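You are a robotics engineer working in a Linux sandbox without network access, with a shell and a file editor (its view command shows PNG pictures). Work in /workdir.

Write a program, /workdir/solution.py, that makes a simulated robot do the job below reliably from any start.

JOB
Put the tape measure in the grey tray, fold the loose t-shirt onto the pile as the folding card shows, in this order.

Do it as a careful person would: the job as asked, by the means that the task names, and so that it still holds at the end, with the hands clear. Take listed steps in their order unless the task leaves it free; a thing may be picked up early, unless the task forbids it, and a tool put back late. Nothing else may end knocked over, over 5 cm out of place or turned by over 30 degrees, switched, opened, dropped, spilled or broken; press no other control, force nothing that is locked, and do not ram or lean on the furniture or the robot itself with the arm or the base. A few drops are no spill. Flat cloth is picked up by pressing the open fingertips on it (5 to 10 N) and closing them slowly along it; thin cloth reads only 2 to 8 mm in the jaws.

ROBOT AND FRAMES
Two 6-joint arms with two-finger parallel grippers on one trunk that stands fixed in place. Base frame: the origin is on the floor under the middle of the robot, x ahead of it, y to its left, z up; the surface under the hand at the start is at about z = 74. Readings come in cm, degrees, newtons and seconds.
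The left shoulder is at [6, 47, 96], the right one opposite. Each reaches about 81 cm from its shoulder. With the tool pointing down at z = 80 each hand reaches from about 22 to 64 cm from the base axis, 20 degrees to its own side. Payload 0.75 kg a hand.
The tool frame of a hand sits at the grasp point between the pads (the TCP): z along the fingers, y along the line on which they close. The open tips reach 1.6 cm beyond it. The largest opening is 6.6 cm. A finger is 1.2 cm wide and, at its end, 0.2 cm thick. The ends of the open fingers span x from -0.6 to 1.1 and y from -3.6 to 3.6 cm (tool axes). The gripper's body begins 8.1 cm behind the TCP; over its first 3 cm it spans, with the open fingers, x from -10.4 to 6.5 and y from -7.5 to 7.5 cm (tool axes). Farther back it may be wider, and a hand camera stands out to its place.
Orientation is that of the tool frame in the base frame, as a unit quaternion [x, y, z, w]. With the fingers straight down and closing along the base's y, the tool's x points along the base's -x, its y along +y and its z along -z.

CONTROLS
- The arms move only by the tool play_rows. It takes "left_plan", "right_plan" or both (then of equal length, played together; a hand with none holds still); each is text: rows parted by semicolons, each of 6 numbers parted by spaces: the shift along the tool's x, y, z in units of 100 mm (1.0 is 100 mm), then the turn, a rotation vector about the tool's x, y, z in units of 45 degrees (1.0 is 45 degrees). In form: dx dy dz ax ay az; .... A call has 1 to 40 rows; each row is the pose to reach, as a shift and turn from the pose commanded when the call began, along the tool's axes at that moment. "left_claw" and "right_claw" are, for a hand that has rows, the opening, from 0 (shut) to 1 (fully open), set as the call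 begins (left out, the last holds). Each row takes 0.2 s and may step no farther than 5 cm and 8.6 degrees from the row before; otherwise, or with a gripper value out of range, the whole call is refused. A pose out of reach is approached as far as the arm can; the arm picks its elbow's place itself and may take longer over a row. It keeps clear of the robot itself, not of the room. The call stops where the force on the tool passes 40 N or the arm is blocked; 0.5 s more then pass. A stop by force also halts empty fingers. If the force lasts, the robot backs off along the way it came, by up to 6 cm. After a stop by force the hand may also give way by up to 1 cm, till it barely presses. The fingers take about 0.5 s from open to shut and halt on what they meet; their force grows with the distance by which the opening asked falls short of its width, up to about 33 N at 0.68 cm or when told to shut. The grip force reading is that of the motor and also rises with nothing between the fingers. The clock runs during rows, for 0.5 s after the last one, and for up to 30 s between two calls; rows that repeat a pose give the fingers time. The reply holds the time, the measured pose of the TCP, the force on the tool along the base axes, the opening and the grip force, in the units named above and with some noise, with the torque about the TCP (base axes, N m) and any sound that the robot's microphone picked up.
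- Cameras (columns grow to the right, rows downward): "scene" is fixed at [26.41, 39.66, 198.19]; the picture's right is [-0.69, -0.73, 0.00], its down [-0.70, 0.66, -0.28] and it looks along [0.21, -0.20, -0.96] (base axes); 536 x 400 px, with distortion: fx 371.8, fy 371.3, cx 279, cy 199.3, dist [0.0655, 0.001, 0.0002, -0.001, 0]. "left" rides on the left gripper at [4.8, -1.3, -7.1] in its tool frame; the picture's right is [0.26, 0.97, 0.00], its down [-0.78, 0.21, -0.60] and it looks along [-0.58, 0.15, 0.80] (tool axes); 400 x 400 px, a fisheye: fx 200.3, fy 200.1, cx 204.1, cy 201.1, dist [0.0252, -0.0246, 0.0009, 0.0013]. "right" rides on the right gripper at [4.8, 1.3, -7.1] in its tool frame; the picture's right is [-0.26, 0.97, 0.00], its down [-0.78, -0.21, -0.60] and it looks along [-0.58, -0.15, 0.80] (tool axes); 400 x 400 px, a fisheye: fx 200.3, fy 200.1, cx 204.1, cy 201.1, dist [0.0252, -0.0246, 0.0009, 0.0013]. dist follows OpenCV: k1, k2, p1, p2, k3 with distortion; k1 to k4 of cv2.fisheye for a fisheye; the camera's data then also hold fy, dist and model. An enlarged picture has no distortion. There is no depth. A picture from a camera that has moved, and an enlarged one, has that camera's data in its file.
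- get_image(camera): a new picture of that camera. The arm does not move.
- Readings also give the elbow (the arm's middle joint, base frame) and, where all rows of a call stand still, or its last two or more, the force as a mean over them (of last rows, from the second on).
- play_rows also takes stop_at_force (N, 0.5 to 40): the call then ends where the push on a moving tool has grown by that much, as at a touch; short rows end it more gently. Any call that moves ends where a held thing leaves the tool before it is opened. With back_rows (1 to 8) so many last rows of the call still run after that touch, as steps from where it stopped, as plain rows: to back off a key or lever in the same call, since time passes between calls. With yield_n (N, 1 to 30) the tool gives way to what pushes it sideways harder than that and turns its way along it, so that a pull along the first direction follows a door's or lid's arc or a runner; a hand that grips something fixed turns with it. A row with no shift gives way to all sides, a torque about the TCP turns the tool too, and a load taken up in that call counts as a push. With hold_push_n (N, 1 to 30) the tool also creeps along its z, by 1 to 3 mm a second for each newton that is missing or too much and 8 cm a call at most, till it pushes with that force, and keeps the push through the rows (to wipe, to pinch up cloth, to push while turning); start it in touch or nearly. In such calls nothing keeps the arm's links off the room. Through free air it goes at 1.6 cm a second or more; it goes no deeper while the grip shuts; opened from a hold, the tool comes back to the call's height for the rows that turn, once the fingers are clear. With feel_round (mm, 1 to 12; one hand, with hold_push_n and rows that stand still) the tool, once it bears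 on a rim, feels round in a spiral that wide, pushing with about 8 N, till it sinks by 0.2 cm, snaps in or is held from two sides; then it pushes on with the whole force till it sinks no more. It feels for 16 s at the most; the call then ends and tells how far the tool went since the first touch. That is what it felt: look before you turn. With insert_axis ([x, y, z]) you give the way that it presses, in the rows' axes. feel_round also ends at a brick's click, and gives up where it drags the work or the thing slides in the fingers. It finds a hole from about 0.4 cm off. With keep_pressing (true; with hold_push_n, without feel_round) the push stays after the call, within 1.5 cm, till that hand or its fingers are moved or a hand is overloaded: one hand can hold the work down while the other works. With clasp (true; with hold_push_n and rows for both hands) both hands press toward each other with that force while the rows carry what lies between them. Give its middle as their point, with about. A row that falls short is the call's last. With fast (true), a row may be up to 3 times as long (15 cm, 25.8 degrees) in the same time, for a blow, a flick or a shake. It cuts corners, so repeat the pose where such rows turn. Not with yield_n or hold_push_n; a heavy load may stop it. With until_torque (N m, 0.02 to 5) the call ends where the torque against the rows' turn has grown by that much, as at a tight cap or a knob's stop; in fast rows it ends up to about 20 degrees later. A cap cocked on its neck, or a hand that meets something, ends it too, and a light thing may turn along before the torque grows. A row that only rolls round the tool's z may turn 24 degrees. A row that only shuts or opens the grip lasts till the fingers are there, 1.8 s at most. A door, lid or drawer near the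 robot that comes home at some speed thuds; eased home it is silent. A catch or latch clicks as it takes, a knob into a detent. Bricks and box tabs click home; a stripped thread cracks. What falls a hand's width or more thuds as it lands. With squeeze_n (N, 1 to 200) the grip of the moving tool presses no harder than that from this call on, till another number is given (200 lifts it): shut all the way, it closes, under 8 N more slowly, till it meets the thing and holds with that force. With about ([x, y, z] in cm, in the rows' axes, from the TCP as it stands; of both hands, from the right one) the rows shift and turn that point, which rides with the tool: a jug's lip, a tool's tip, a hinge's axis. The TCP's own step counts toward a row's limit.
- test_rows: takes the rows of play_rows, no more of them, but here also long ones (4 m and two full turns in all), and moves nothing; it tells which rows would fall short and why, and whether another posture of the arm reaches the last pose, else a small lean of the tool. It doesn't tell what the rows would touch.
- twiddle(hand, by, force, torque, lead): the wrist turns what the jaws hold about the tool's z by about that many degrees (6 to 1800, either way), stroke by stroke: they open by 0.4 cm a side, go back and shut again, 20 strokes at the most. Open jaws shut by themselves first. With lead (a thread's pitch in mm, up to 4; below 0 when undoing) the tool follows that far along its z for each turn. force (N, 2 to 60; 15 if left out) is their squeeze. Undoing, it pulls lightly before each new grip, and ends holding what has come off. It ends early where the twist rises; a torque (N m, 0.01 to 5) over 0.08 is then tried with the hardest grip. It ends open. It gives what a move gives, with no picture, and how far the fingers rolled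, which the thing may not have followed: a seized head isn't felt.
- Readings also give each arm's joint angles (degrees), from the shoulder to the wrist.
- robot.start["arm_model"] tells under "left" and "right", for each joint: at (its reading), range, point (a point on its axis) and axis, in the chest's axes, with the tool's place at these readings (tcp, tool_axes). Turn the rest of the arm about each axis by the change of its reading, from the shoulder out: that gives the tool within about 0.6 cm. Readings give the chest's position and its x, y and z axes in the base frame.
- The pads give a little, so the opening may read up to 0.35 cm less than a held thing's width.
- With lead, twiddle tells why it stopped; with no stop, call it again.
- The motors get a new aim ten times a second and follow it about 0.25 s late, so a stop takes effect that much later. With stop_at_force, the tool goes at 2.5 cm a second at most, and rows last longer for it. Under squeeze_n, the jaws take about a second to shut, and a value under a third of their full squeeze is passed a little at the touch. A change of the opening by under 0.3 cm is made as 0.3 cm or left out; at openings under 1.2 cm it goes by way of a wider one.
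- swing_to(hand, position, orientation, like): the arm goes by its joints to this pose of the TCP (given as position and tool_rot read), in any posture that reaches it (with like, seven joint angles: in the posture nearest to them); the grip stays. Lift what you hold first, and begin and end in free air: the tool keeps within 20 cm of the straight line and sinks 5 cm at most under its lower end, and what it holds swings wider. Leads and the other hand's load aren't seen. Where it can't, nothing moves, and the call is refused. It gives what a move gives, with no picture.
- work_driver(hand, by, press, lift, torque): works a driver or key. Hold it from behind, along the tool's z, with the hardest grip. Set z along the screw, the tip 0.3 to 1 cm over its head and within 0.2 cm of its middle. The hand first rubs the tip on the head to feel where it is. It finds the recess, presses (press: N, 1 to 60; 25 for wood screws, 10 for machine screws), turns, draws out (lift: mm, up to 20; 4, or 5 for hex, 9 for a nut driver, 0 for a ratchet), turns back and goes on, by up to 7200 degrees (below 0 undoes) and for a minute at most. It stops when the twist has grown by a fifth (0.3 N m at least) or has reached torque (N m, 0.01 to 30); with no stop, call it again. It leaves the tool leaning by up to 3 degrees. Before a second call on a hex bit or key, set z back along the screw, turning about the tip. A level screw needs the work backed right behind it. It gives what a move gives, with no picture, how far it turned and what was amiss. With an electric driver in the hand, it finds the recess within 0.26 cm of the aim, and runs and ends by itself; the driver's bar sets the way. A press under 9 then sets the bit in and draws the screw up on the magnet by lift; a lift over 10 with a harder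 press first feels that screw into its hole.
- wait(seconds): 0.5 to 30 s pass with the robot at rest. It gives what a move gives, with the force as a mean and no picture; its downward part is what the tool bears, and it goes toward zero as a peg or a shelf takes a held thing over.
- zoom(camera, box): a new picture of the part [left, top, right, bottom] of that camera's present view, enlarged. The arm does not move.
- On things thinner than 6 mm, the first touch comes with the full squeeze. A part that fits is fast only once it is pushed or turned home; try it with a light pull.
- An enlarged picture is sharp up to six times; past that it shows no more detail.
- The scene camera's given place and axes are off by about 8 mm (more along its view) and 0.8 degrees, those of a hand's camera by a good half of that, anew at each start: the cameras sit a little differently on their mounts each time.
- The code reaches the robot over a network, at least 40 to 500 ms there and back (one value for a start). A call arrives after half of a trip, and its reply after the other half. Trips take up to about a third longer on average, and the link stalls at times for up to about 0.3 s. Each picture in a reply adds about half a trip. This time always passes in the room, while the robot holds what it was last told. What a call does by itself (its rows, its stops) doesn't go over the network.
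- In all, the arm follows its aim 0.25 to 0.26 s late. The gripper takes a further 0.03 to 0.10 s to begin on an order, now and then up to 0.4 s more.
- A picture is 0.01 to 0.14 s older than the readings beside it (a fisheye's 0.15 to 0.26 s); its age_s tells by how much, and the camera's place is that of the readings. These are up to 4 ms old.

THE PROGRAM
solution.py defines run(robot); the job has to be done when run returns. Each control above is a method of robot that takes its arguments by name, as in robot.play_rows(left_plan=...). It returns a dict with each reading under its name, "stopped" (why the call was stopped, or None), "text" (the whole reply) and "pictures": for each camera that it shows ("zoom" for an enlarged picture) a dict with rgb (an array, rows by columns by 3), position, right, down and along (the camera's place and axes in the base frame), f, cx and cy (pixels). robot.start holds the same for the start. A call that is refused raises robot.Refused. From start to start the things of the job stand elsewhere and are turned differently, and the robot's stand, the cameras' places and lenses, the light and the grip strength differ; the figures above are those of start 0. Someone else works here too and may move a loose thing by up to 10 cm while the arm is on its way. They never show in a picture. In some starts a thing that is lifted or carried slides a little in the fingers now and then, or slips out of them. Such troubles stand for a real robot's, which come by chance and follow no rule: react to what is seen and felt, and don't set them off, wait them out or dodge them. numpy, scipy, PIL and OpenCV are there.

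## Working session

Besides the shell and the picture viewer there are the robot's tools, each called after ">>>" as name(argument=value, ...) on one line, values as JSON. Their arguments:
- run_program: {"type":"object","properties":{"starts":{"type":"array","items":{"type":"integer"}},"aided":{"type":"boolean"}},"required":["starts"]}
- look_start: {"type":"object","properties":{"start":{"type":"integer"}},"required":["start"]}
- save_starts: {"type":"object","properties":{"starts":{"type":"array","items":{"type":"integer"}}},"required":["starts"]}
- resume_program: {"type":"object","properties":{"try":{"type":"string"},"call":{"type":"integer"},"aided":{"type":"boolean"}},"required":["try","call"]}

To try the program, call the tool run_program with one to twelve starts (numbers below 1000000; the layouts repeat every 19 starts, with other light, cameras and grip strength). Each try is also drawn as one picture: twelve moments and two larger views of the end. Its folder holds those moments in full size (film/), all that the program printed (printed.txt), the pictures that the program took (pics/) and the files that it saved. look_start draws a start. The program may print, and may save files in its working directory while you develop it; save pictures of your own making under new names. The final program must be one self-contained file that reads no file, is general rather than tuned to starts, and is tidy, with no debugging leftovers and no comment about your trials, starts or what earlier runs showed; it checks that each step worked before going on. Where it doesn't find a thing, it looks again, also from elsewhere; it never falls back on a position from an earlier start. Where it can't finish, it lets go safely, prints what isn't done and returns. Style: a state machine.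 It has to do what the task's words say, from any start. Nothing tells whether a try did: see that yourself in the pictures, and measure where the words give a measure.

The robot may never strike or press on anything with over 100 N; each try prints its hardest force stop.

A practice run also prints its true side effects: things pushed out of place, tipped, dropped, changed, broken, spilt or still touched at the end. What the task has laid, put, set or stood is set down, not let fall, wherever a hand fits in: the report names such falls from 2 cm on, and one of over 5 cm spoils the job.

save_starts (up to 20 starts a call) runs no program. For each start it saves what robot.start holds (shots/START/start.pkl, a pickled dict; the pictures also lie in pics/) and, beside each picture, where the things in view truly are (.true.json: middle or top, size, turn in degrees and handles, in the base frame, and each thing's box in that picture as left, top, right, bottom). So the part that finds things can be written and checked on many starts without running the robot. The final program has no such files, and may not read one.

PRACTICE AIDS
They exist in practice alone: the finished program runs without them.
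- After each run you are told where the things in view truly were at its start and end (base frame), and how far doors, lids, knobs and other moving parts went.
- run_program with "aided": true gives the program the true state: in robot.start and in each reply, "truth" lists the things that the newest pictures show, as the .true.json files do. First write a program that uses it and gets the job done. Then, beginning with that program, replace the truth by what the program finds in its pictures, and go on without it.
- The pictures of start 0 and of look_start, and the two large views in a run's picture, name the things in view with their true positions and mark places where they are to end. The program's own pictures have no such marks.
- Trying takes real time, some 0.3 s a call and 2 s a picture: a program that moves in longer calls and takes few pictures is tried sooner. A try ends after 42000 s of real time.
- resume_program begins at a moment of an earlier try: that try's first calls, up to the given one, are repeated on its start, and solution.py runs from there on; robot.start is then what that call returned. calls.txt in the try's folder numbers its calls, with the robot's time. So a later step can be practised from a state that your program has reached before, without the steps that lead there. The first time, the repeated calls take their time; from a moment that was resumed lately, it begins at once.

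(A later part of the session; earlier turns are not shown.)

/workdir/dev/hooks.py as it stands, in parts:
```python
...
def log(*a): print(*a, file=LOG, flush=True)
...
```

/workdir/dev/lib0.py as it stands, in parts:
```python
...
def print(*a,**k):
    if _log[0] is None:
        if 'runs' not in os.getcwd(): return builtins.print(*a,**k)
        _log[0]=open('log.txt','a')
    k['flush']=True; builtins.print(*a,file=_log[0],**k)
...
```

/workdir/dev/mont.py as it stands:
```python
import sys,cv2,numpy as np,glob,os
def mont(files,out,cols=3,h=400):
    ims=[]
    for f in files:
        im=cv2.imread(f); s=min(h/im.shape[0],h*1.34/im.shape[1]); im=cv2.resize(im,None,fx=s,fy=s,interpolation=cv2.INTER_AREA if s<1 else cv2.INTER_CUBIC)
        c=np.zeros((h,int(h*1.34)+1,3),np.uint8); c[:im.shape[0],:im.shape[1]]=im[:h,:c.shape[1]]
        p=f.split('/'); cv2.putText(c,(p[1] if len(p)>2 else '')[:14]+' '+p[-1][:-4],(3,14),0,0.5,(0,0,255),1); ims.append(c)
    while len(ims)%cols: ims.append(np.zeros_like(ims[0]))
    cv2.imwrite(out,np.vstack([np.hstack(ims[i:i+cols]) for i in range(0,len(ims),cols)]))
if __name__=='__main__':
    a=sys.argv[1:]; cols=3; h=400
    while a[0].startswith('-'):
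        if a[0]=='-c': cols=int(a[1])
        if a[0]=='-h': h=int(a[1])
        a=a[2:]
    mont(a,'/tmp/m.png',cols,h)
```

View /tmp/m.png

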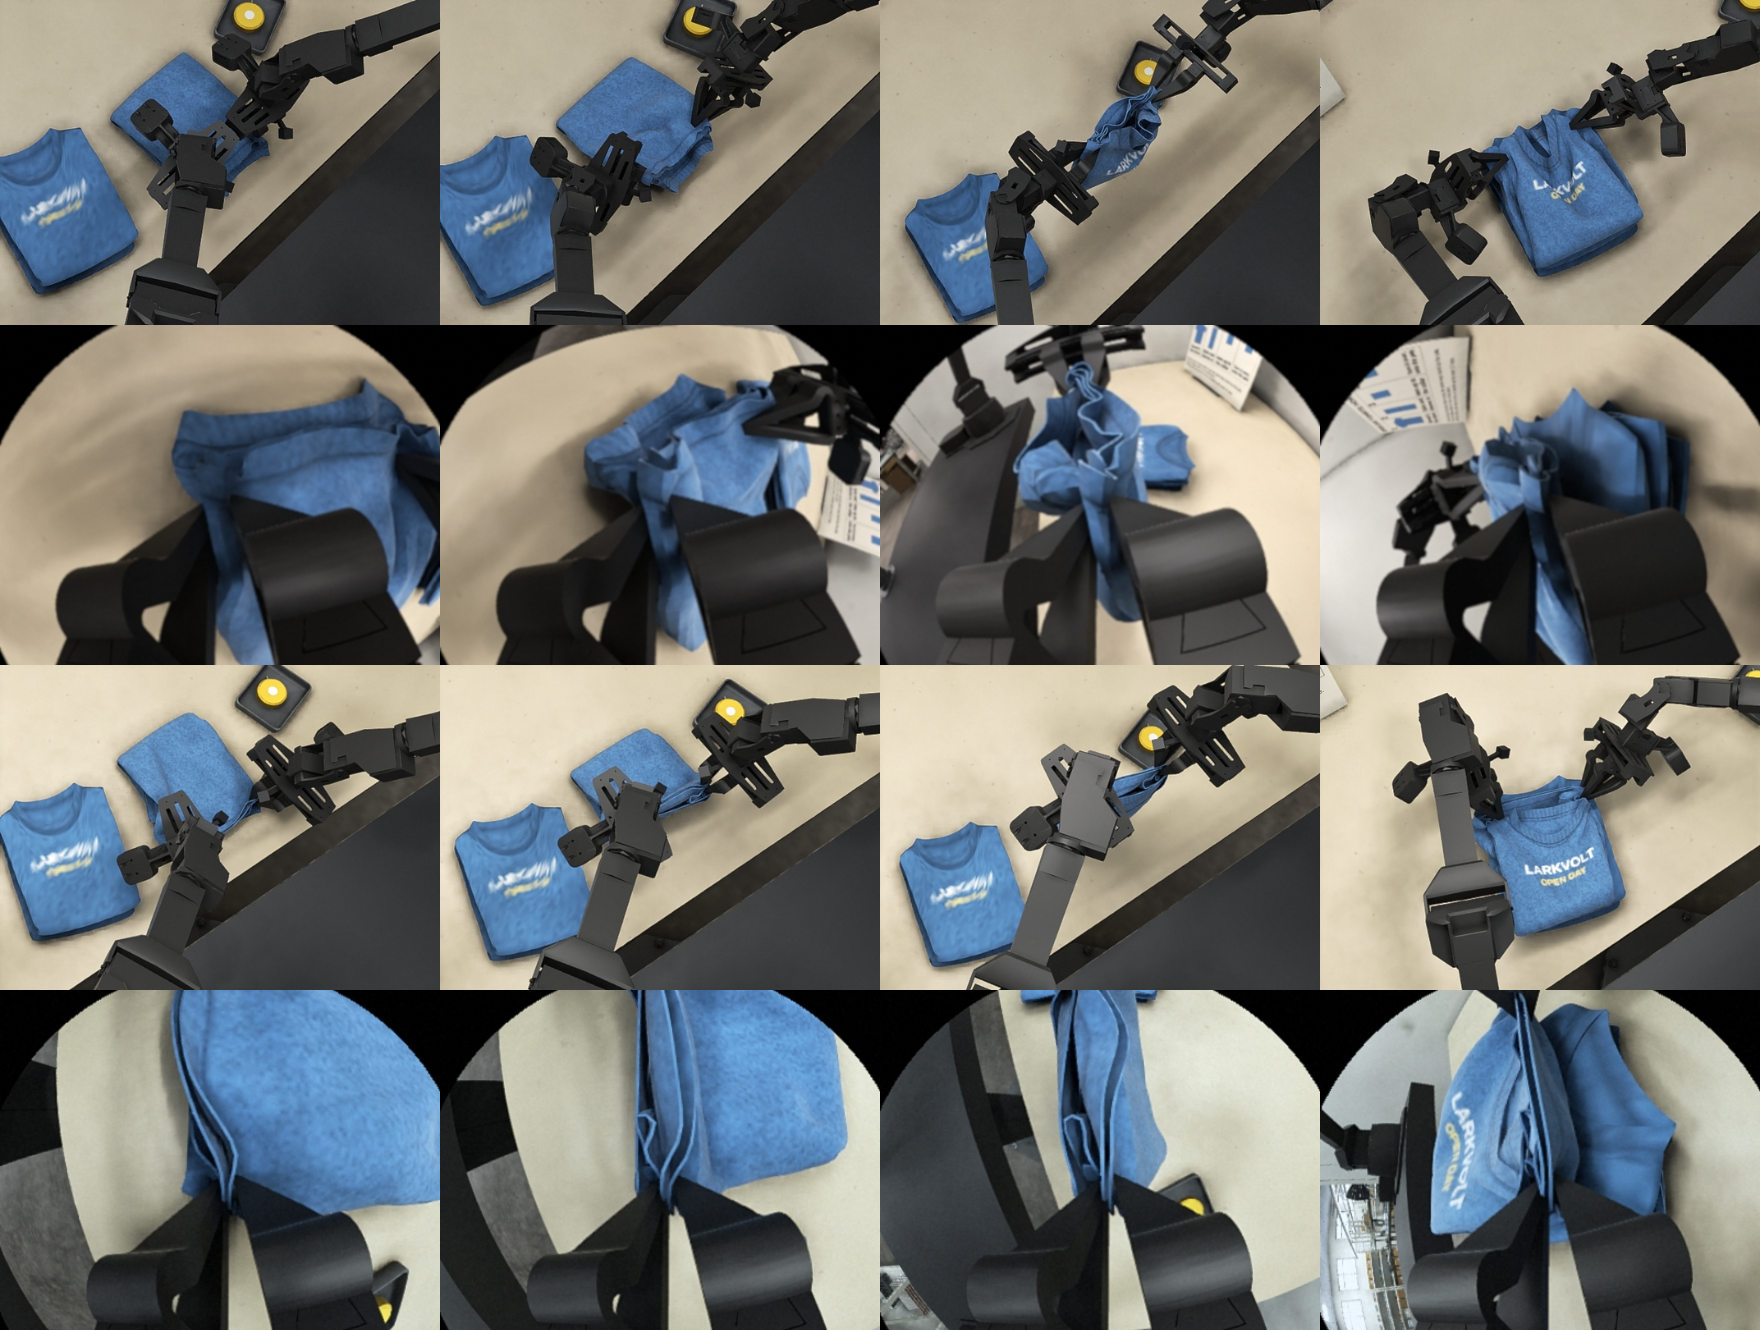

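```bash
cd /workdir && for n in 32 39 40 37; do echo "--- $n"; grep -B1 -A0 '! #' runs/017_start$n/log.txt | cut -c1-330 | head -14; done; for n in 31 33 34 36 37 38 40; do grep -A1 -E '== (swing_strip|shift_packet)' runs/017_start$n/log.txt | grep seen | cut -c1-60 | tr '\n' ' '; echo; done
```

```text
--- 32
  #63 pressed | l [32.2 17.6 74.4] F[-3  5 11] w4.47 | r [ 42.8 -15.1  74.2] F[-4 -3 14] w4.64
  ! #64 play_rows stopped in row 1 (right hand): the force on the tool passed its limit at 43 N (the readings are from after the stop); the commanded pose is now the measured one stopped in row 1 (right hand): the force on the tool passed its limit at 43 N (the readings are from after the stop); the commanded pose is now the mea
--
  seen [64.2 -2.1 74. ] 179.3 [14.8 16.  41.5] 0.6 | centre=[41.4,-2.1,74.8] corners=[[21.0,-8.7,74.5],[63.1,-9.9,75.4],[64.6,3.7,74.3],[23.4,5.2,75.1]] top_z=77.0 lies_open=0.44 neck=[22.3,-3.7,74.2]
  ! #99 play_rows stopped in row 3 (left hand): the force on the tool passed its limit at 40 N (the readings are from after the stop); the commanded pose is now the measured one stopped in row 3 (left hand): the force on the tool passed its limit at 40 N (the readings are from after the stop); the commanded pose is now the measu
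--
  #145 pressed | l [30.4  2.9 74.7] F[-7 14 17] w5.07 | r [ 28.1 -11.5  74.5] F[-5 -8 22] w5.06
  ! #146 play_rows stopped in row 1 (right hand): the force on the tool passed its limit at 47 N (the readings are from after the stop); the commanded pose is now the measured one stopped in row 1 (right hand): the force on the tool passed its limit at 47 N (the readings are from after the stop); the commanded pose is now the me
--
  #155 pressed | l [29.3  1.9 74.7] F[-3  8 14] w5.02 | r [ 28.  -12.3  74.5] F[-4 -8 20] w5.12
  ! #156 play_rows stopped in row 1 (right hand): the force on the tool passed its limit at 46 N (the readings are from after the stop); the commanded pose is now the measured one stopped in row 1 (right hand): the force on the tool passed its limit at 46 N (the readings are from after the stop); the commanded pose is now the me
--
  pile [36.7 47.9 74. ] -13.5 [22.2 23.3] 11.2 | centre=[39.4,48.9,77.1] yaw=-88.0 centre=[39.7,47.9,75.0] yaw=-90.0 | centre=[33.7,43.4,78.2] corners=[[35.2,28.2,74.2],[49.5,57.1,79.1],[45.1,59.0,79.6],[21.3,34.8,74.6]] top_z=84.2 lies_open=0.35 neck=[30.4,30.6,74.2]
  ! #198 play_rows None left hand out of reach, approached as far as the arm can: row 5 (row 5: the arm would meet the robot's body; short by 1.9 cm and 2.0 degrees)
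--- 39
  shirt [26.1  6.5] 5.5 pile [39.5 47.9] centre=[39.8,47.8,77.1] yaw=-81.0 centre=[39.8,48.7,75.0] yaw=-83.0 lane 8.4
  ! #42 play_rows None right hand out of reach, approached as far as the arm can: row 2 (row 2: the arm would meet the robot's body; short by 0.8 cm and 0.0 degrees)
--
  #62 pressed | l [33.3 28.4 74.1] F[-6  5 20] w4.55 | r [36.2 -6.9 74.5] F[-4 -8 14] w4.59
  ! #63 play_rows stopped in row 1 (left hand): the force on the tool passed its limit at 52 N (the readings are from after the stop); the commanded pose is now the measured one stopped in row 1 (left hand): the force on the tool passed its limit at 52 N (the readings are from after the stop); the commanded pose is now the measu
--
  #72 pressed | l [33.1 27.5 74.1] F[-1  3 19] w4.51 | r [36.1 -7.4 74.5] F[-5 -7 15] w4.55
  ! #73 play_rows stopped in row 1 (left hand): the force on the tool passed its limit at 54 N (the readings are from after the stop); the commanded pose is now the measured one stopped in row 1 (left hand): the force on the tool passed its limit at 54 N (the readings are from after the stop); the commanded pose is now the measu
--
  #82 pressed | l [32.6 26.4 74.1] F[-1  3 16] w4.55 | r [35.5 -8.4 74.5] F[ -6 -10  16] w4.62
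  ! #83 play_rows stopped in row 1 (right hand): the force on the tool passed its limit at 46 N (the readings are from after the stop); the commanded pose is now the measured one stopped in row 1 (right hand): the force on the tool passed its limit at 46 N (the readings are from after the stop); the commanded pose is now the mea
--- 40
  #43 pressed | l [66.  20.7 74.8] F[ 2 -2  7] w4.0 | r [26.9 17.7 75.1] F[-2 -6  9] w6.6
  ! #44 play_rows None right hand out of reach, approached as far as the arm can: row 2 (row 2: joint 2 at its end (1 is at the shoulder); short by 0.0 cm and 0.0 degrees)
--
  #63 pressed | l [33.3 20.6 74.4] F[-6  4 17] w4.55 | r [ 42.2 -12.1  74.5] F[-7 -6 15] w4.6
  ! #64 play_rows stopped in row 1 (right hand): the force on the tool passed its limit at 44 N (the readings are from after the stop); the commanded pose is now the measured one stopped in row 1 (right hand): the force on the tool passed its limit at 44 N (the readings are from after the stop); the commanded pose is now the mea
--
  #73 pressed | l [32.5 21.  74.4] F[-6  4 12] w4.42 | r [ 40.9 -13.1  74.5] F[-5 -5 16] w4.58
  ! #74 play_rows stopped in row 1 (right hand): the force on the tool passed its limit at 45 N (the readings are from after the stop); the commanded pose is now the measured one stopped in row 1 (right hand): the force on the tool passed its limit at 45 N (the readings are from after the stop); the commanded pose is now the mea
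--- 37
  #43 pressed | l [66.6 21.1 74.8] F[-6  3  7] w4.0 | r [27.6 17.7 75.3] F[ -6 -17  12] w6.6
  ! #44 play_rows stopped in row 1 (right hand): the force on the tool passed its limit at 40 N (the readings are from after the stop); the commanded pose is now the measured one stopped in row 1 (right hand): the force on the tool passed its limit at 40 N (the readings are from after the stop); the commanded pose is now the mea
  seen [ 54.7 -12.3  74. ] 91.6 [16.6 16.3 41.5] 0.7 | centr   seen [64.6 -1.8 74. ] 180.2 [16.2 16.2 41.5] 0.6 | centre=   seen [32.6 -1.  74. ] 179.7 [20.5 18.7] 0.6 | centre=[32.8   seen [39.  -4.9 74. ] 180.9 [21.8 18.6] 1.0 | centre=[39.7   seen [39.5 -5.  74. ] 179.7 [21.9 18.6] 0.9 | centre=[40.3 
  seen [ 54.  -12.8  74. ] 93.0 [14.9 16.7 41.7] 0.7 | centr   seen [64.3 -2.9 74. ] 178.5 [15.1 16.6 41.1] 0.7 | centre=   seen [33.1 -2.5 74. ] 177.3 [20.2 17.9] 0.8 | centre=[33.9   seen [40.4 -5.3 74. ] 181.0 [20.5 17.6] 1.0 | centre=[41.1 
  seen [ 54.8 -15.6  74. ] 91.3 [16.4 16.1 41.1] 0.8 | centr   seen [64.9 -2.4 74. ] 179.3 [15.9 15.7 41.1] 0.6 | centre=   seen [33.7 -0.7 74. ] 180.9 [19.5 19.2] 0.7 | centre=[33.7   seen [38.4 -4.6 74. ] 179.8 [22. 19.] 1.1 | centre=[39.5,-   seen [39.7 -4.7 74. ] 179.6 [22.1 19. ] 1.2 | centre=[40.9 
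  seen [ 54.8 -12.9  74. ] 92.6 [15.7 16.1 41.8] 0.6 | centr   seen [64.4 -1.9 74. ] 180.7 [15.4 16.1 41.4] 0.5 | centre=   seen [32.2 -1.5 74. ] 184.0 [21.9 18.8] 0.9 | centre=[32.9   seen [39.7 -4.5 74. ] 178.7 [21.6 19. ] 1.1 | centre=[40.2 
  seen [ 55.1 -12.7  74. ] 92.2 [15.5 16.3 41.8] 0.8 | centr   seen [64.  -2.8 74. ] 179.1 [15.2 15.9 40.9] 0.6 | centre=   seen [32.4 -1.7 74. ] 182.3 [20.8 17.6] 0.9 | centre=[32.6   seen [39.4 -5.  74. ] 179.3 [21.3 17.3] 1.2 | centre=[39.7 
  seen [ 54.5 -15.7  74. ] 90.1 [15.7 16.6 42.3] 0.7 | centr   seen [64.3 -2.5 74. ] 179.0 [15.4 16.5 42.3] 0.4 | centre=   seen [32.4 -1.9 74. ] 178.1 [20.3 19. ] 0.7 | centre=[32.1   seen [39.7 -5.  74. ] 180.6 [20.8 18.8] 0.7 | centre=[39.6 
  seen [ 50.  -14.4  74. ] 87.6 [17.  15.8 42.4] 0.6 | centr   seen [64.  -1.9 74. ] 180.5 [16.8 16.1 41.5] 0.3 | centre=   seen [32.6 -2.5 74. ] 181.1 [20.5 17.9] 0.5 | centre=[33.5   seen [39.8 -5.  74. ] 178.6 [20.8 17.8] 0.4 | centre=[40.9 
```

```bash
cd /workdir && sed -n '58,72p' runs/017_start40/calls.txt | cut -c1-400; cat dev/smoke.py; wc -l dev/fake.py
```

```text
58 99.7 s play_rows
59 100.0 s zoom
60 103.0 s play_rows
61 104.3 s play_rows
62 105.6 s play_rows
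63 107.3 s play_rows
64 108.4 s play_rows
65 109.5 s play_rows
66 110.7 s play_rows
67 112.3 s play_rows
68 114.8 s play_rows
69 115.2 s zoom
70 118.3 s play_rows
71 119.7 s play_rows
72 121.2 s play_rows
class S(J):
    def holding(self, least=0): return True
    def cloth_share(self, *a): return 0.0
    def see_cloth(self, height, shape, sizes):
        self.eye.step_aside(area(25, 68, -18, 32))
        if len(sizes) == 3: sizes = (17.8, 17.8, 42)
        P = np.array(shape(*sizes)); pts = np.vstack([np.linspace(a, b, 30) for a, b in zip(P, np.roll(P, -1, 0))])
        return np.array(sizes, float), 0, pts
    def see_pile(self, height=0, leave_out=()): self.eye.step_aside(around(self.pile.origin, 19)); log('  pile', self.pile.origin, self.pile.heading); return vec(21, 19)
    def calibrate(self):
        self.eye.calibrate = lambda *a: 0
        for h in HANDS: self.arms.joint_error[h] = vec(1, .3, -.3, 3, -1.5, -4) * .3; self.arms.offset[h] = vec(.5, -.5, .2)
        Job.calibrate(self); return self.take_tape
    def things(self):
        import json, glob
        return {t['name']: t for n in (0, 5, START % 19) for f in sorted(glob.glob(f'/workdir/shots/{n}/pics/*.true.json')) for t in json.load(open(f))['things']}
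    def see_tape_and_tray(self):
        T = self.things(); self.arms.travel({"right": (vec(*self.SURVEYS[0][0]), pointing(0))}, opening=OPEN)
        self.tape = at(T['tape measure']['centre'] if self.tries['take_tape'] == 1 else self.tray.origin, TABLE); p = T['grey tray']; self.tray = Frame(p['centre'], p['yaw'])
        global find_tape; find_tape = lambda p: self.tape
    def has_tape(self): return True
    def see_spread_shirt(self):
        T = self.things(); self.eye.step_aside(area(22, 74, -18, 62))
        self.shirt = Frame(vec(26.04, 6.65), 6); p = T['folded blue t-shirt']; self.pile = Frame(p['centre'], p['yaw'] + 90)
    def clearance(self, hand, tcp, tool, opening):
        """least gaps of a box model of the gripper's body"""
        r = max(5.4, opening / 2 + 4.2)
        P = np.array([(x, y, z) for x in (-2, 2) for y in (-r, 0, r) for z in (-8.1, -11)] + [(x, y, z) for x in (-10.4, 6.5) for y in (-2.3, 2.3) for z in (-8.1, -12)])
        P = tcp + tool.apply(P); out = {'table': P[:, 2].min() - TABLE}
        def box(frame, size, top):
            d = np.c_[abs(frame.local(P)) - np.array(size) / 2, P[:, 2] - top]; return np.linalg.norm(np.clip(d, 0, None), axis=1).min() if (d.max(1) > 0).all() else d.max(1).min()
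        out['platform'] = box(Frame(vec(0, 0), 0), (35, 200), 84.5)
        if self.tray: out['tray'] = box(self.tray, TRAY_SIZE, 76.2)
        if self.pile and self.name not in ('fetch_pile', 'return_pile'): out['pile'] = box(self.pile, (23.5, 19), 78.2)
        return out
def make(robot):
    job = S(robot); robot.job = job; return job
51 dev/fake.py
```

```bash
cd /workdir && for n in 31 33 34 35 36 37 38 40 41 42; do echo $n $(sed -n '/== fold_near_side/,/== swing/p' runs/017_start$n/log.txt | grep -E 'seen|pinched|folded' | tail -3 | sed 's/| centre.*//; s/F\[[^]]*\]//g' | tr '\n' ' ') $(grep -A1 -E '== fold_hem' runs/017_start$n/log.txt | grep seen | sed 's/centre.*corners//; s/top_z.*//'); done; C=6 python3 dev/top.py 017 fold_near_side:-1,swing_strip:0 24 66 -22 34 75 5.2 33 34 36 37 38 40
```

```text
31 seen [ 57.8 -11.7 74. ] 94.5 [ 8.6 10.7] 0.6 #63 pinched {l:[35. 23.2] r:[ 1.4 15.2]} | l [32.1 21.2 74.4] w0.22 | r [ 43.1 -11.2 74.2] w0.26 #67 folded | l [60.5 23.5 76.5] w0.22 | r [ 52. -10.4 77.1] w0.24 seen [64.6 -1.8 74. ] 180.2 [16.2 16.2 41.5] 0.6 | =[[64.0,-11.2,75.0],[64.0,4.7,74.8],[22.8,4.9,74.7],[20.5,-9.4,74.2]]
33 seen [ 57. -13.3 74. ] 94.3 [7.7 9.9] 0.4 #63 pinched {l:[35.6 23.1] r:[ 1. 15.2]} | l [31.6 20.2 74.4] w0.24 | r [ 42. -13.5 74.5] w0.24 #67 folded | l [58.2 22. 76.4] w0.22 | r [ 49.6 -12.6 76.9] w0.24 seen [64.3 -2.9 74. ] 178.4 [15.1 16.6 40.9] 0.8 | =[[64.0,-11.4,75.0],[65.5,3.6,75.2],[24.6,6.1,74.9],[21.7,-9.1,74.2]]
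34 seen [ 58.7 -15. 74. ] 95.4 [ 7.9 10.7] 0.6 #65 pinched {l:[35.2 23.3] r:[ 1.5 15.1]} | l [32.6 17.5 74.7] w0.25 | r [ 43.6 -14.8 74.5] w0.3 #69 folded | l [60.5 20.1 76.9] w0.24 | r [ 51.4 -14.1 76.6] w0.3 seen [64.9 -2.4 74. ] 179.3 [15.9 15.7 41.1] 0.6 | =[[64.2,-11.6,74.5],[65.3,3.8,74.3],[23.9,4.7,74.5],[21.7,-9.6,74.2]]
35 seen [ 58.6 -13.9 74. ] 94.6 [7.1 9.8] 0.7 #63 pinched {l:[34.7 23.1] r:[ 1.6 15.4]} | l [33. 18.5 74.4] w0.27 | r [ 43.5 -13.5 74.4] w0.3 #67 folded | l [59.2 20.9 76.7] w0.24 | r [ 50.6 -12.6 77. ] w0.3 seen [64.4 -2.6 74. ] 179.1 [16. 16.7 41.3] 0.4 | =[[64.8,-11.1,75.3],[64.6,4.5,74.6],[24.5,5.9,75.1],[21.0,-9.2,74.2]]
36 seen [ 57.4 -14. 74. ] 93.6 [ 7.8 10.5] 0.6 #65 pinched {l:[35.6 23.1] r:[ 1.8 15.6]} | l [32.1 19.7 74.2] w0.21 | r [ 41.8 -13. 74.5] w0.27 #69 folded | l [59.5 21.8 75.9] w0.21 | r [ 50.6 -12.3 77.1] w0.27 seen [64.4 -1.9 74. ] 180.7 [15.3 16.1 41. ] 0.5 | =[[20.9,-9.3,74.2],[64.1,-9.9,74.4],[64.0,5.7,75.3],[23.2,5.4,75.2]]
37 seen [ 57.8 -13.7 74. ] 94.7 [ 8.2 11. ] 0.8 #73 pinched {l:[35.3 23.2] r:[ 1.1 15.4]} | l [32.3 19.3 74.5] w0.28 | r [ 42.4 -13.6 74.6] w0.27 #77 folded | l [60. 21.8 76. ] w0.28 | r [ 51.4 -12.9 76.9] w0.27 seen [64. -2.8 74. ] 179.1 [15.2 15.9 40.7] 0.5 | =[[20.2,-9.8,74.7],[63.5,-10.6,74.3],[63.6,3.3,74.5],[23.0,5.1,74.7]]
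38 seen [ 58.7 -15.4 74. ] 94.2 [ 7. 10.] 0.5 #65 pinched {l:[35. 23.] r:[ 0.6 15.1]} | l [33.4 17.5 74.6] w0.24 | r [ 43.8 -15.7 74.4] w0.3 #69 folded | l [59.7 19.7 76.1] w0.24 | r [ 50.7 -15.2 76.8] w0.3 seen [64.3 -2.5 74. ] 179.1 [15.4 16.6 42.3] 0.4 | =[[20.1,-8.4,74.2],[63.9,-9.4,75.3],[63.6,5.9,75.0],[21.7,5.2,74.3]]
40 seen [ 54.1 -14.3 74. ] 89.9 [7.1 8.6] 1.0 #85 pinched {l:[35.6 22.7] r:[ 0.6 15.8]} | l [31.6 21.1 74.5] w0.31 | r [ 38.8 -13.2 74.5] w0.26 #89 folded | l [55.1 21.2 76.1] w0.31 | r [ 46.8 -13.3 77.2] w0.26 seen [64. -1.9 74. ] 180.4 [16.8 16.1 41.2] 0.3 | =[[21.0,-8.8,74.2],[64.4,-10.3,74.2],[64.3,6.1,74.4],[24.3,5.6,74.8]]
41 seen [ 59. -16. 74.] 94.7 [7.3 9.4] 0.6 #63 pinched {l:[35.1 23. ] r:[ 1. 15.1]} | l [33.5 16.9 74.3] w0.29 | r [ 43.9 -16.2 74.2] w0.26 #67 folded | l [58.6 19. 76.4] w0.29 | r [ 50.8 -15.2 76.5] w0.23 seen [64.4 -2.6 74. ] 179.3 [14.8 15.7 41.5] 0.5 | =[[63.9,-11.0,74.3],[64.5,4.3,74.8],[23.2,5.0,74.6],[21.2,-9.3,74.5]]
42 seen [ 56.7 -12.5 74. ] 93.0 [ 8.2 10.8] 0.6 #65 pinched {l:[35. 23.2] r:[ 1.6 15.4]} | l [32.3 21.2 74.4] w0.27 | r [ 41.4 -11.6 74.5] w0.37 #69 folded | l [60.1 22.8 75.6] w0.27 | r [ 50.6 -10.9 77.3] w0.37 seen [64.1 -2.1 74. ] 179.7 [14.6 17.5 40.4] 0.7 | =[[20.8,-9.2,74.2],[64.1,-9.5,74.7],[64.1,3.2,74.2],[24.1,5.3,75.3]]
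```

View /tmp/m.png

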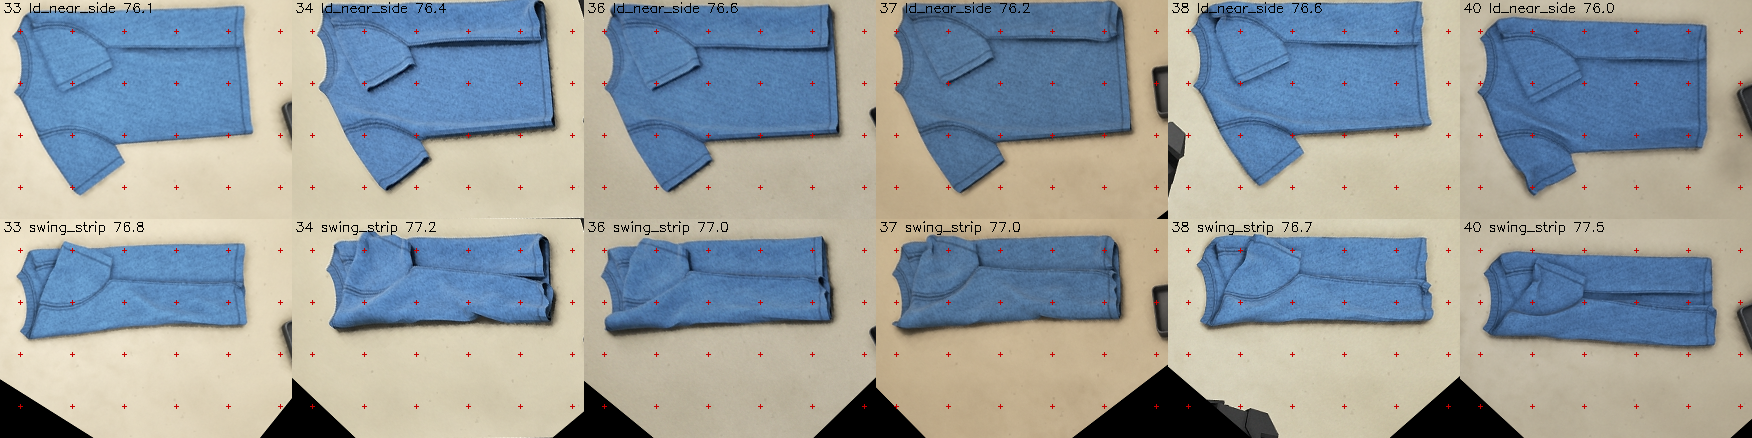

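```bash
cd /workdir && python3 - <<'E'
import re,glob
for d in sorted(glob.glob('runs/017_start*')):
    L=open(d+'/log.txt').read().split('\n'); st=''; out=[]
    for i,l in enumerate(L):
        if l.startswith('=='): st=l.split()[1][:6]
        if ' pressed ' in l:
            f=lambda l:'/'.join(m.split()[-1] for m in re.findall(r'F\[([^]]*)\]',l))
            z=lambda l:[float(m.split()[-1]) for m in re.findall(r'[lr] \[([^]]*)\] F',l)]
            n=L[i+1] if 'pinched' in L[i+1] or 'stopped' in L[i+1] else L[i+2]
            out.append(f"{st} {f(l)}->{f(n) if 'pinched' in n else 'STOP' if 'stopped' in n else 'empty'}")
    print(d[-2:],' | '.join(out))
E
grep -n -i -A3 "push" runs/017_start40/printed.txt | head; grep -h 'stopped in' runs/017_start39/log.txt | head -1; sed -n 1,51p dev/fake.py
```

```text
31 spread 8/10->10/10 | fold_n 14/10->7/9 | stack 16/20->empty | stack 16/23->empty | stack 18/22->empty
32 spread 9/7->9/10 | fold_n 11/14->STOP | fold_n 17/14->10/10 | stack 17/22->STOP | stack 14/20->STOP | stack 14/19->10/10
33 spread 10/4->10/8 | fold_n 14/14->8/6 | stack 18/16->10/9
34 spread 9/12->9/10 | fold_n 13/16->10/9 | stack 7/18->empty | stack 12/3->empty | stack 18/2->empty
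35 spread 8/11->10/10 | fold_n 12/15->9/9 | stack 19/18->10/12
36 spread 9/6->9/9 | fold_n 16/14->9/9 | stack 21/15->empty | stack 17/15->empty | stack 13/16->empty
37 spread 7/12->STOP | spread 8/10->10/7 | fold_n 21/15->12/9 | stack 17/19->8/7
38 spread 10/12->9/9 | fold_n 13/16->12/7 | stack 13/19->5/4
39 spread 9/4->11/10 | fold_n 20/14->STOP | fold_n 19/15->STOP | fold_n 16/16->STOP
40 spread 7/9->11/8 | fold_n 17/15->STOP | fold_n 12/16->STOP | fold_n 17/16->9/9 | stack 16/17->9/10
41 spread 6/11->10/10 | fold_n 18/16->9/11 | stack 18/19->6/8
42 spread 6/6->10/7 | fold_n 14/16->9/10 | stack 15/18->empty | stack 14/13->9/9
  ! #63 play_rows stopped in row 1 (left hand): the force on the tool passed its limit at 52 N (the readings are from after the stop); the commanded pose is now the measured one stopped in row 1 (left hand): the force on the tool passed its limit at 52 N (the readings are from after the stop); the commanded pose is now the measured one
"""Kinematic stand-in that runs solution.py without physics, to catch errors and joint-limit trouble."""
import sys,os,pickle,copy,importlib.util,numpy as np
sys.path.insert(0,'/workdir/dev')
import lib0
from lib0 import Rot,ik
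class Fake:
    class Refused(Exception): pass
    def __init__(s,n):
        s.start=pickle.load(open(f'/workdir/shots/{n%19}/start.pkl','rb')); s.cur=dict(s.start); s.n=0
        import json; import glob; s.cur['truth']=[t for f in sorted(glob.glob(f'/workdir/shots/{n%19}/pics/*.true.json'))[::-1]+['/workdir/shots/5/pics/000_scene.true.json','/workdir/shots/0/pics/000_scene.true.json'] for t in json.load(open(f))['things']]
    def play_rows(s,**k):
        s.n+=1; c=dict(s.cur); c["pictures"]={}; c["text"]=""; N=set()
        for h in('left','right'):
            if h+'_claw' in k: c[h+'_gripper_width']=max(0.3,k[h+'_claw']*6.6)
            if h+'_plan' not in k: continue
            rows=np.array([[float(x) for x in r.split()] for r in k[h+'_plan'].split(';')]); N.add(len(rows)); assert len(rows)<=40
            p0=np.array(c[h+'_position']); r0=Rot.from_quat(c[h+'_tool_rot']); pp,rp=p0,r0; f=3 if k.get('fast') else 1; jr=c[h+'_joint angles']; m=-1 if h=='left' else 1; qp=np.array([m*jr[0],jr[1],jr[3],m*jr[4],jr[5],m*jr[6]]); warn=set(); gaps={}
            for i,row in enumerate(rows):
                p=p0+r0.apply(row[:3]*10); r=r0*Rot.from_rotvec(row[3:]*45,degrees=True)
                assert np.linalg.norm(p-pp)<=5*f+1e-6,('step',s.n,h,np.linalg.norm(p-pp)); assert np.degrees((rp.inv()*r).magnitude())<=8.6*f+1e-6,('turn',s.n,h)
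                for u in(.25,.5,.75,1):
                    q=ik(h,pp+(p-pp)*u,rp*Rot.from_rotvec((rp.inv()*r).as_rotvec()*u))
                    if q is None: warn.add('far'); continue
                    alt=[q.copy(),q*[1,1,1,1,-1,1]+[0,0,0,180,0,180]]
                    for a in alt:
                        for j in(3,5): a[j]=qp[j]+(a[j]-qp[j]+180)%360-180
                    q=min(alt,key=lambda a:np.abs(a-qp).sum())
                    if q[1]>70: warn.add('shoulder')
                    if q[4]>126 or q[4]<-105: warn.add('pitch')
                    if abs(q[3]-qp[3])>10: warn.add('singular')
                    if abs(q[3])>168: warn.add('roll1')
                    if abs(q[5])>168: warn.add('roll2')
                    qp=q
                pp,rp=p,r
                for what,g in s.job.clearance(h,p,r,c[h+'_gripper_width']).items():
                    if g<1.5: gaps[what]=min(gaps.get(what,9),round(float(g),1))
            m=-1 if h=='left' else 1; c[h+'_joint angles']=[m*qp[0],qp[1],0,qp[2],m*qp[3],qp[4],m*qp[5]]
            if warn or gaps: sys.stderr.write(f'call {s.n} {s.job.name} {h} {warn or ""} {gaps or ""} end {pp.round(1)} q {qp.round()}\n')
            c[h+'_position']=list(pp); c[h+'_tool_rot']=list(rp.as_quat())
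        assert len(N)==1; c['clock']=round(c['clock']+0.2*N.pop()+0.7,1); s.cur=c; return c
    def get_image(s,camera): s.n+=1; return dict(s.cur,pictures={camera:s.start['pictures'][camera]})
    def zoom(s,camera,box): s.n+=1; return dict(s.cur,pictures={'zoom':s.start['pictures'][camera]})
    def swing_to(s,hand,position,orientation,like):
        s.n+=1; sys.stderr.write(f'call {s.n} swing {hand}\n'); s.cur=dict(s.cur); s.cur.update({hand+'_position':position,hand+'_tool_rot':orientation,hand+'_joint angles':like}); return s.cur
    def wait(s,seconds): s.n+=1; return s.cur
    def test_rows(s,**k): return dict(s.cur)
if __name__=='__main__':
    for n in map(int,sys.argv[1:]):
        os.makedirs(f'/tmp/fake/runs_start{n}',exist_ok=True); os.chdir(f'/tmp/fake/runs_start{n}'); lib0._log[0]=open('log.txt','w')
        sp=importlib.util.spec_from_file_location('sol','/workdir/solution.py'); m=importlib.util.module_from_spec(sp); sp.loader.exec_module(m)
        f=Fake(n); sys.stderr.write(f'--- {n}\n'); m.run(f); sys.stderr.write(f'    clock {f.cur["clock"]}\n')
```

```bash
cd /workdir && grep -H -A3 ' pinched |' runs/017_start{39,33,36,31}/log.txt | grep -E 'pinched \||raised|lying' | head -12 | sed 's/F\[[^]]*\]//g; s/runs.017_//' | cut -c1-120; python3 dev/mont.py -c 4 -h 330 runs/017_start{39,33,36,31}/h*spread_face_down-raised-right.png runs/017_start{39,33,36,31}/v*spread_face_down-hanging.png
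```

```text
start39/log.txt:  #44 pinched | l [66.7 20.2 74.8]  w0.41 | r [27.3 18.1 74.8]  w0.15
start39/log.txt-  #46 raised | l [65.7 20.7 75.3]  w0.41 | r [32.3 17.4 78.1]  w0.15
start39/log.txt-  lying 0.0
start33/log.txt:  #44 pinched | l [65.9 21.2 74.7]  w0.38 | r [26.4 18.  74.9]  w0.19
start33/log.txt-  #46 raised | l [65.1 21.6 75.6]  w0.36 | r [31.4 17.7 78.6]  w0.19
start33/log.txt-  lying 0.0
start36/log.txt:  #45 pinched | l [66.5 20.5 74.7]  w0.33 | r [27.4 17.2 74.9]  w0.18
start36/log.txt-  #47 raised | l [65.7 20.9 75.5]  w0.33 | r [32.2 16.7 78.4]  w0.15
start36/log.txt-  lying 0.0
start31/log.txt:  #44 pinched | l [66.  21.9 74.6]  w0.41 | r [27.  18.7 74.6]  w0.32
start31/log.txt-  #46 raised | l [65.1 22.2 75.7]  w0.41 | r [31.5 18.5 78.2]  w0.32
start31/log.txt-  lying 0.0
```

View /tmp/m.png

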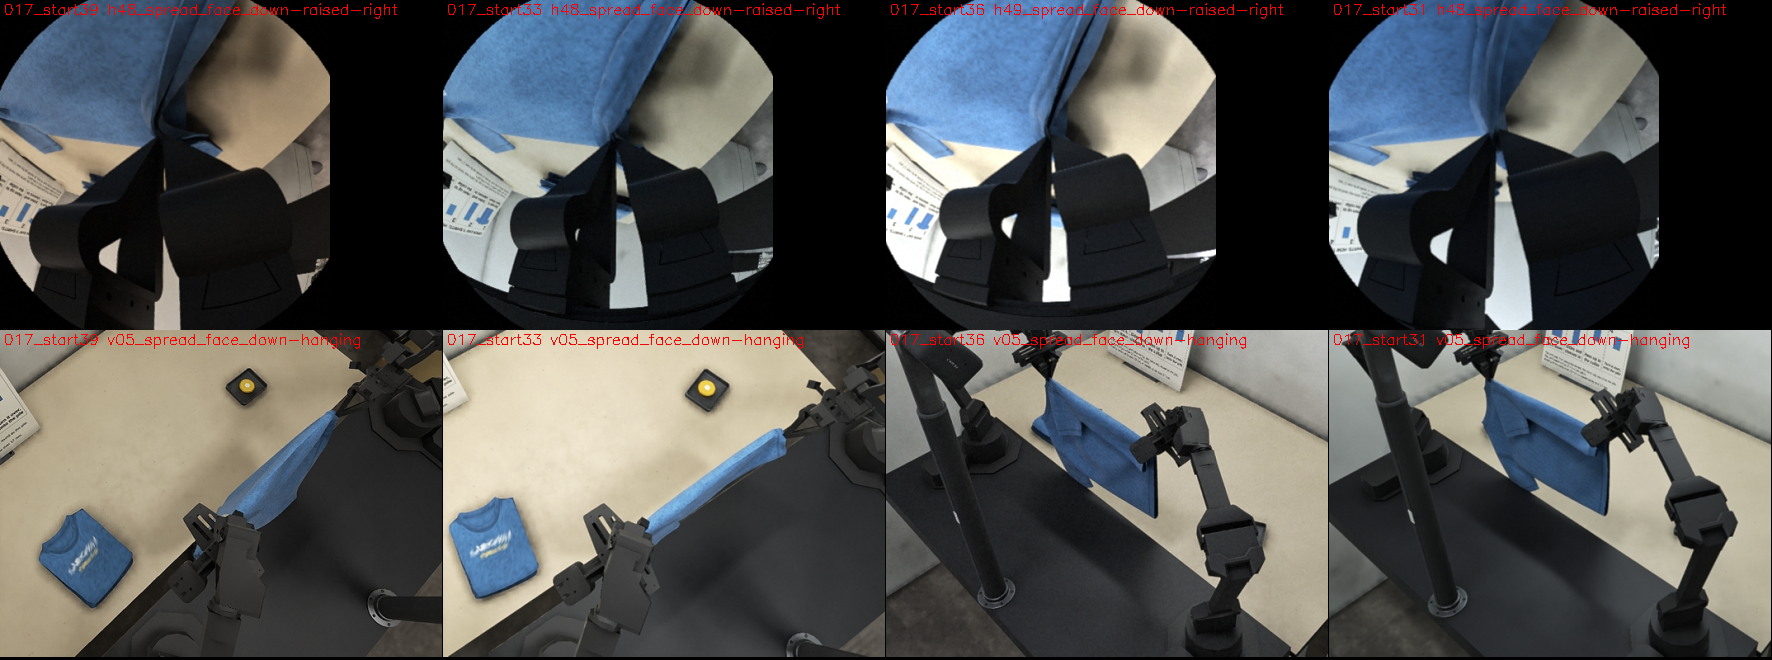

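```bash
cd /workdir && for d in runs/017_start* runs/016_start*; do echo -n "${d#runs/0} "; sed -n '/== spread_face_down/,/== fold_near/p' $d/log.txt | grep -E 'pinched|raised' | sed -E 's/.*(pinched|raised).* w([0-9.]+) \|.* w([0-9.]+)/\2,\3/' | tr '\n' ' '; sed -n '/== fold_near_side/,/== swing/p' $d/log.txt | grep -E 'pinched|raised' | tail -2| sed -E 's/.*\| l \[([^]]*)\].*\| r \[([^]]*)\].*/(\1|\2)/' | tr '\n' ' ';  sed -n '/== fold_hem/,/== shift/p' $d/log.txt | grep -E 'scooped|folded' | sed -E 's/.* w([0-9.]+) \|.* w([0-9.]+)/\1,\2/' | tr '\n' ' '; echo; done; head -5 dev/v_16.py | cut -c1-250
```

```text
17_start31 0.41,0.32 0.41,0.32 (32.1 21.2 74.4| 43.1 -11.2  74.2) (32.2 21.6 78.4| 42.8 -11.4  77.6) 0.34,0.36 0.34,0.32 
17_start32 0.41,0.26 0.41,0.25 (32.9 17.1 74.4| 40.7 -16.2  74.2) (32.3 18.  78.2| 40.8 -16.5  78.1) 2.92,2.88 0.36,0.35 0.33,0.35 
17_start33 0.38,0.19 0.36,0.19 (31.6 20.2 74.4| 42.  -13.5  74.5) (31.4 20.6 78.5| 42.2 -13.5  78.1) 0.41,0.36 0.41,0.34 
17_start34 0.39,0.24 0.38,0.23 (32.6 17.5 74.7| 43.6 -14.8  74.5) (32.3 18.1 78. | 43.6 -14.9  78.1) 0.34,0.38 0.34,0.38 
17_start35 0.46,0.3 0.43,0.3 (33.  18.5 74.4| 43.5 -13.5  74.4) (32.9 19.2 78.1| 43.2 -13.5  77.8) 0.43,0.54 0.38,0.51 
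17_start36 0.33,0.18 0.33,0.15 (32.1 19.7 74.2| 41.8 -13.   74.5) (32.5 20.3 78.6| 41.8 -13.3  77.6) 0.48,0.36 0.42,0.36 
17_start37 0.41,0.52 0.38,0.49 (32.3 19.3 74.5| 42.4 -13.6  74.6) (32.1 19.7 78.5| 42.5 -13.9  77.7) 0.38,0.46 0.36,0.43 
17_start38 0.35,0.3 0.35,0.27 (33.4 17.5 74.6| 43.8 -15.7  74.4) (33.5 18.  78.3| 43.6 -16.   77.9) 0.38,0.51 0.35,0.46 
17_start39 0.41,0.15 0.41,0.15 
17_start40 0.35,0.33 0.35,0.33 (31.6 21.1 74.5| 38.8 -13.2  74.5) (31.8 21.3 78.7| 38.3 -13.9  77.6) 0.4,0.46 0.33,0.4 
17_start41 0.39,0.26 0.36,0.26 (33.5 16.9 74.3| 43.9 -16.2  74.2) (33.5 17.4 78. | 44.3 -16.1  78.1) 0.42,0.39 0.39,0.39 
17_start42 0.32,0.36 0.32,0.34 (32.3 21.2 74.4| 41.4 -11.6  74.5) (32.1 21.4 78.7| 41.3 -11.8  77.5) 0.44,0.58 0.42,0.41 
16_start31 0.42,0.2 0.41,0.2 (34.4 16.9 74.5| 46.  -14.9  74.3) (34.1 17.6 77.9| 45.7 -15.6  77.9) 0.34,0.36 0.34,0.34 0.24,0.0 0.29,0.7 
16_start32 0.45,0.2 0.43,0.2 (38.1 19.9 74.3| 44.1 -15.   74.4) (37.9 20.3 78. | 44.1 -16.1  77.7) 0.36,0.35 0.35,0.35 0.47,0.41 
16_start33 0.36,0.22 0.36,0.22 (36.3 17.5 74.5| 43.6 -14.9  74.6) (36.1 17.9 77.8| 43.5 -15.3  77.8) 0.17,0.19 0.12,0.19 0.38,0.24 
16_start34 0.38,0.37 0.37,0.37 (37.7 15.8 74.5| 46.  -16.   74.4) (37.3 16.3 77.8| 45.6 -16.7  77.8) 0.38,0.33 
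16_start35 0.46,0.27 0.43,0.24 (35.7 16.4 74.3| 45.2 -15.   74.4) (35.3 16.9 77.9| 45.2 -15.5  77.8) 0.43,0.35 0.38,0.35 0.35,0.78 
16_start36 0.42,0.18 0.39,0.18 (37.3 18.  74.2| 46.7 -14.4  74.5) (37.1 18.6 78. | 46.2 -15.2  77.6) 0.42,0.42 0.42,0.42 0.39,0.51 
16_start37 0.39,0.2 0.37,0.19 (41.4 20.3 74.6|36.1 -6.5 74.7) (41.9 20.8 78.4|35.8 -7.7 77.3) 0.24,0.37 0.23,0.36 0.0,0.27 0.0,0.51 0.2,0.84 
16_start38 0.46,0.24 0.43,0.24 (35.4 16.7 74.5| 46.2 -15.5  74.5) (35.3 17.3 78.4| 45.8 -16.2  77.6) 0.35,0.27 0.35,0.24 0.0,0.0 0.51,0.35 
16_start39 0.37,0.22 0.37,0.22 (36.6 15.4 74.5| 44.4 -15.9  74.5) (36.3 16.  77.8| 44.5 -16.3  78. ) 0.41,0.41 0.41,0.41 0.74,0.81 
16_start40 0.42,2.84 0.4,2.86 
16_start41 0.39,0.23 0.39,0.21 (34.3 18.6 74.3| 45.  -14.8  74.6) (34.6 18.9 78.1| 44.9 -15.5  77.7) 0.44,0.39 0.42,0.36 
16_start42 0.42,0.19 0.42,0.19 (39.8 21.7 74.5|36.9 -6.7 74.6) (40.1 21.7 78.5|36.8 -7.7 77.1) 0.31,0.61 0.31,0.51 0.41,0.39 
#     HEM_PINCH(open,bite,tilt,yaw) HEM_SHORT slope open depth touch spread
V = {31: ((6.0, 1.9, 7, 8), 1.5, 45, 5.5, 2.0, -2, 1.0), 32: ((6.6, 2.3, 10, 10), 1.5, 45, 6.6, 2.0, -1, 1.0), 33: ((5.0, 1.6, 10, 10), 0.5, 50, 5.5, 3.0, -3, 1.5), 34: ((6.6, 2.0, 5, 8), 1.5, 40, 6.6, 1.0, -2, 0.5),
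     35: ((6.0, 1.9, 7, 8), 0.5, 50, 5.5, 2.0, -1, 1.5), 36: ((6.6, 2.3, 10, 10), 1.5, 45, 5.5, 3.0, -3, 2.0), 37: ((5.0, 1.6, 10, 10), 1.5, 40, 6.6, 2.0, -2, 1.0), 38: ((6.6, 2.0, 5, 8), 0.5, 50, 4.5, 2.5, -1, 1.0),
     39: ((6.0, 1.9, 7, 8), 1.5, 50, 6.6, 3.0, -3, 1.5), 40: ((6.6, 2.3, 10, 10), 0.5, 45, 5.5, 1.0, -2, 0.5), 41: ((5.0, 1.6, 10, 10), 1.5, 45, 4.5, 2.0, -1, 1.5), 42: ((6.0, 2.0, 12, 12), 1.5, 50, 5.5, 2.5, -3, 1.0)}
class J(DevJob):
```

```bash
cd /workdir && cat runs/*/log.txt | grep '! #' | sed -E 's/^ *! #[0-9]+ //; s/[0-9.]+/N/g; s/\(the readings.*//' | cut -c1-130 | sort | uniq -c | sort -rn | head -30; for d in runs/01[4-7]_start*; do echo -n "${d#runs/0}:$(grep -c '== put_tape' $d/log.txt)/$(grep -c '== take_tape' $d/log.txt) "; done; cat runs/017_start40/log.txt | sed -n '1,22p' | cut -c1-220
```

```text
     66 play_rows None stops so far: N, the hardest at N N
     60 play_rows None left hand out of reach, approached as far as the arm can: row N (row N: joint N at its end (N is at the shoulder); 
     15 play_rows None left hand out of reach, approached as far as the arm can: row N (row N: the arm would meet the robot's body; short 
     12 play_rows None right hand out of reach, approached as far as the arm can: row N (row N: joint N at its end (N is at the shoulder);
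     10 play_rows None right hand out of reach, approached as far as the arm can: row N (row N: the arm would meet the robot's body; short
      9 play_rows stopped in row N (right hand): the force on the tool passed its limit at N N 
      9 play_rows stopped in row N (left hand): the force on the tool passed its limit at N N 
      8 play_rows None left hand out of reach, approached as far as the arm can: row N (row N: the arm can't take that pose from this post
      7 play_rows None stops so far: N
      3 play_rows stopped in row N (right hand): the force on the tool changed by as much as was asked; the commanded pose now lies on the
      2 swing_to None stops so far: N, the hardest at N N
      2 swing_to None 
      2 play_rows stopped in row N (right hand): the held thing left the tool; the commanded pose is now the measured one stopped in row N
      1 play_rows stopped in row N (right hand): the arm was blocked (arm near the robot's body); the commanded pose is now the measured o
      1 play_rows stopped in row N (left hand): the arm was blocked (hand on something outside); the commanded pose is now the measured on
      1 play_rows None right hand out of reach, approached as far as the arm can: row N (row N: the arm would meet the other arm; short by
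14_start31:0/0 15_start31:0/0 16_start31:1/2 16_start32:1/2 16_start33:1/2 16_start34:1/2 16_start35:1/2 16_start36:1/2 16_start37:1/2 16_start38:1/2 16_start39:1/2 16_start40:1/2 16_start41:1/2 16_start42:1/2 17_start31:1/2 17_start32:1/2 17_start33:1/2 17_start34:1/2 17_start35:1/2 17_start36:1/2 17_start37:1/2 17_start38:1/2 17_start39:1/2 17_start40:1/2 17_start41:1/2 17_start42:1/2 == calibrate #0 t=0.0 real=0
  shirt [27.5  4.5] 6.3 pile [40.2 43.9] centre=[39.8,45.4,77.1] yaw=-93.0 centre=[39.7,45.4,75.0] yaw=-96.0 lane None
  #18 calibrated 0.2 | l [45.9 19.2 88.3] F[ 8 -3 -3] w6.6 | r [45.9 -5.4 88.5] F[ 9  6 -3] w6.6
  joints {l:[-0.5  0.3 -0.1  0.6  0.8  3. ] r:[ 0.4 -0.2  0.2 -0.   0.5  3.9]}
== take_tape #18 t=24.0 real=75
  tape [ 35.4 -24.9] centre=[35.6,-25.0,74.9] tray [ 47.  -25.8] 112 centre=[47.1,-25.8,75.0] yaw=-68.0
  #26 near [ 35.5 -25.3  74. ] [ 35.4 -24.9  74. ] | l [45.8 19.2 88.5] F[ 3 -1 -2] w6.6 | r [ 35.4 -24.9  76.7] F[ 0 -1  2] w6.6
== put_tape #28 t=48.2 real=110
  #30 carried | l [45.8 19.2 88.5] F[ 3  0 -1] w6.6 | r [ 47.  -25.8  78.6] F[-6 -4  1] w4.84
  #32 lowered 75.0 | l [45.8 19.2 88.5] F[ 2 -1 -2] w6.6 | r [ 47.1 -25.9  75. ] F[-5 -2  3] w4.84
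== take_tape #34 t=57.7 real=132
  tape [ 47.3 -25.6] centre=[47.3,-25.7,75.3] tray [ 47.  -25.8] 112 centre=[47.1,-25.8,75.0] yaw=-68.0
== spread_face_down #37 t=60.5 real=140
  shirt [25.6  6.9] 5.7 pile [38.8 46.1] centre=[39.8,45.4,77.1] yaw=-93.0 centre=[39.7,45.4,75.0] yaw=-96.0 lane 8.6
  #43 pressed | l [66.  20.7 74.8] F[ 2 -2  7] w4.0 | r [26.9 17.7 75.1] F[-2 -6  9] w6.6
  ! #44 play_rows None right hand out of reach, approached as far as the arm can: row 2 (row 2: joint 2 at its end (1 is at the shoulder); short by 0.0 cm and 0.0 degrees)
  #45 pinched | l [66.1 20.6 74.8] F[-7  3 11] w0.35 | r [27.3 17.9 74.9] F[3 8 8] w0.33
  #47 raised | l [65.2 21.1 75.4] F[ 6 -3 -5] w0.35 | r [31.8 17.6 78.6] F[ 4 10 -5] w0.33
  lying 3.1
  #52 hanging | l [ 19.9  28.1 113.4] F[ 4 -6  4] w0.33 | r [ 20.4 -11.5 113.6] F[3 7 3] w0.31
  #54 laid | l [62.6 28.4 76.6] F[-14   4   1] w0.33 | r [ 62.4 -10.2  76.8] F[-13  -4   3] w0.31
== fold_near_side #57 t=96.4 real=781
```

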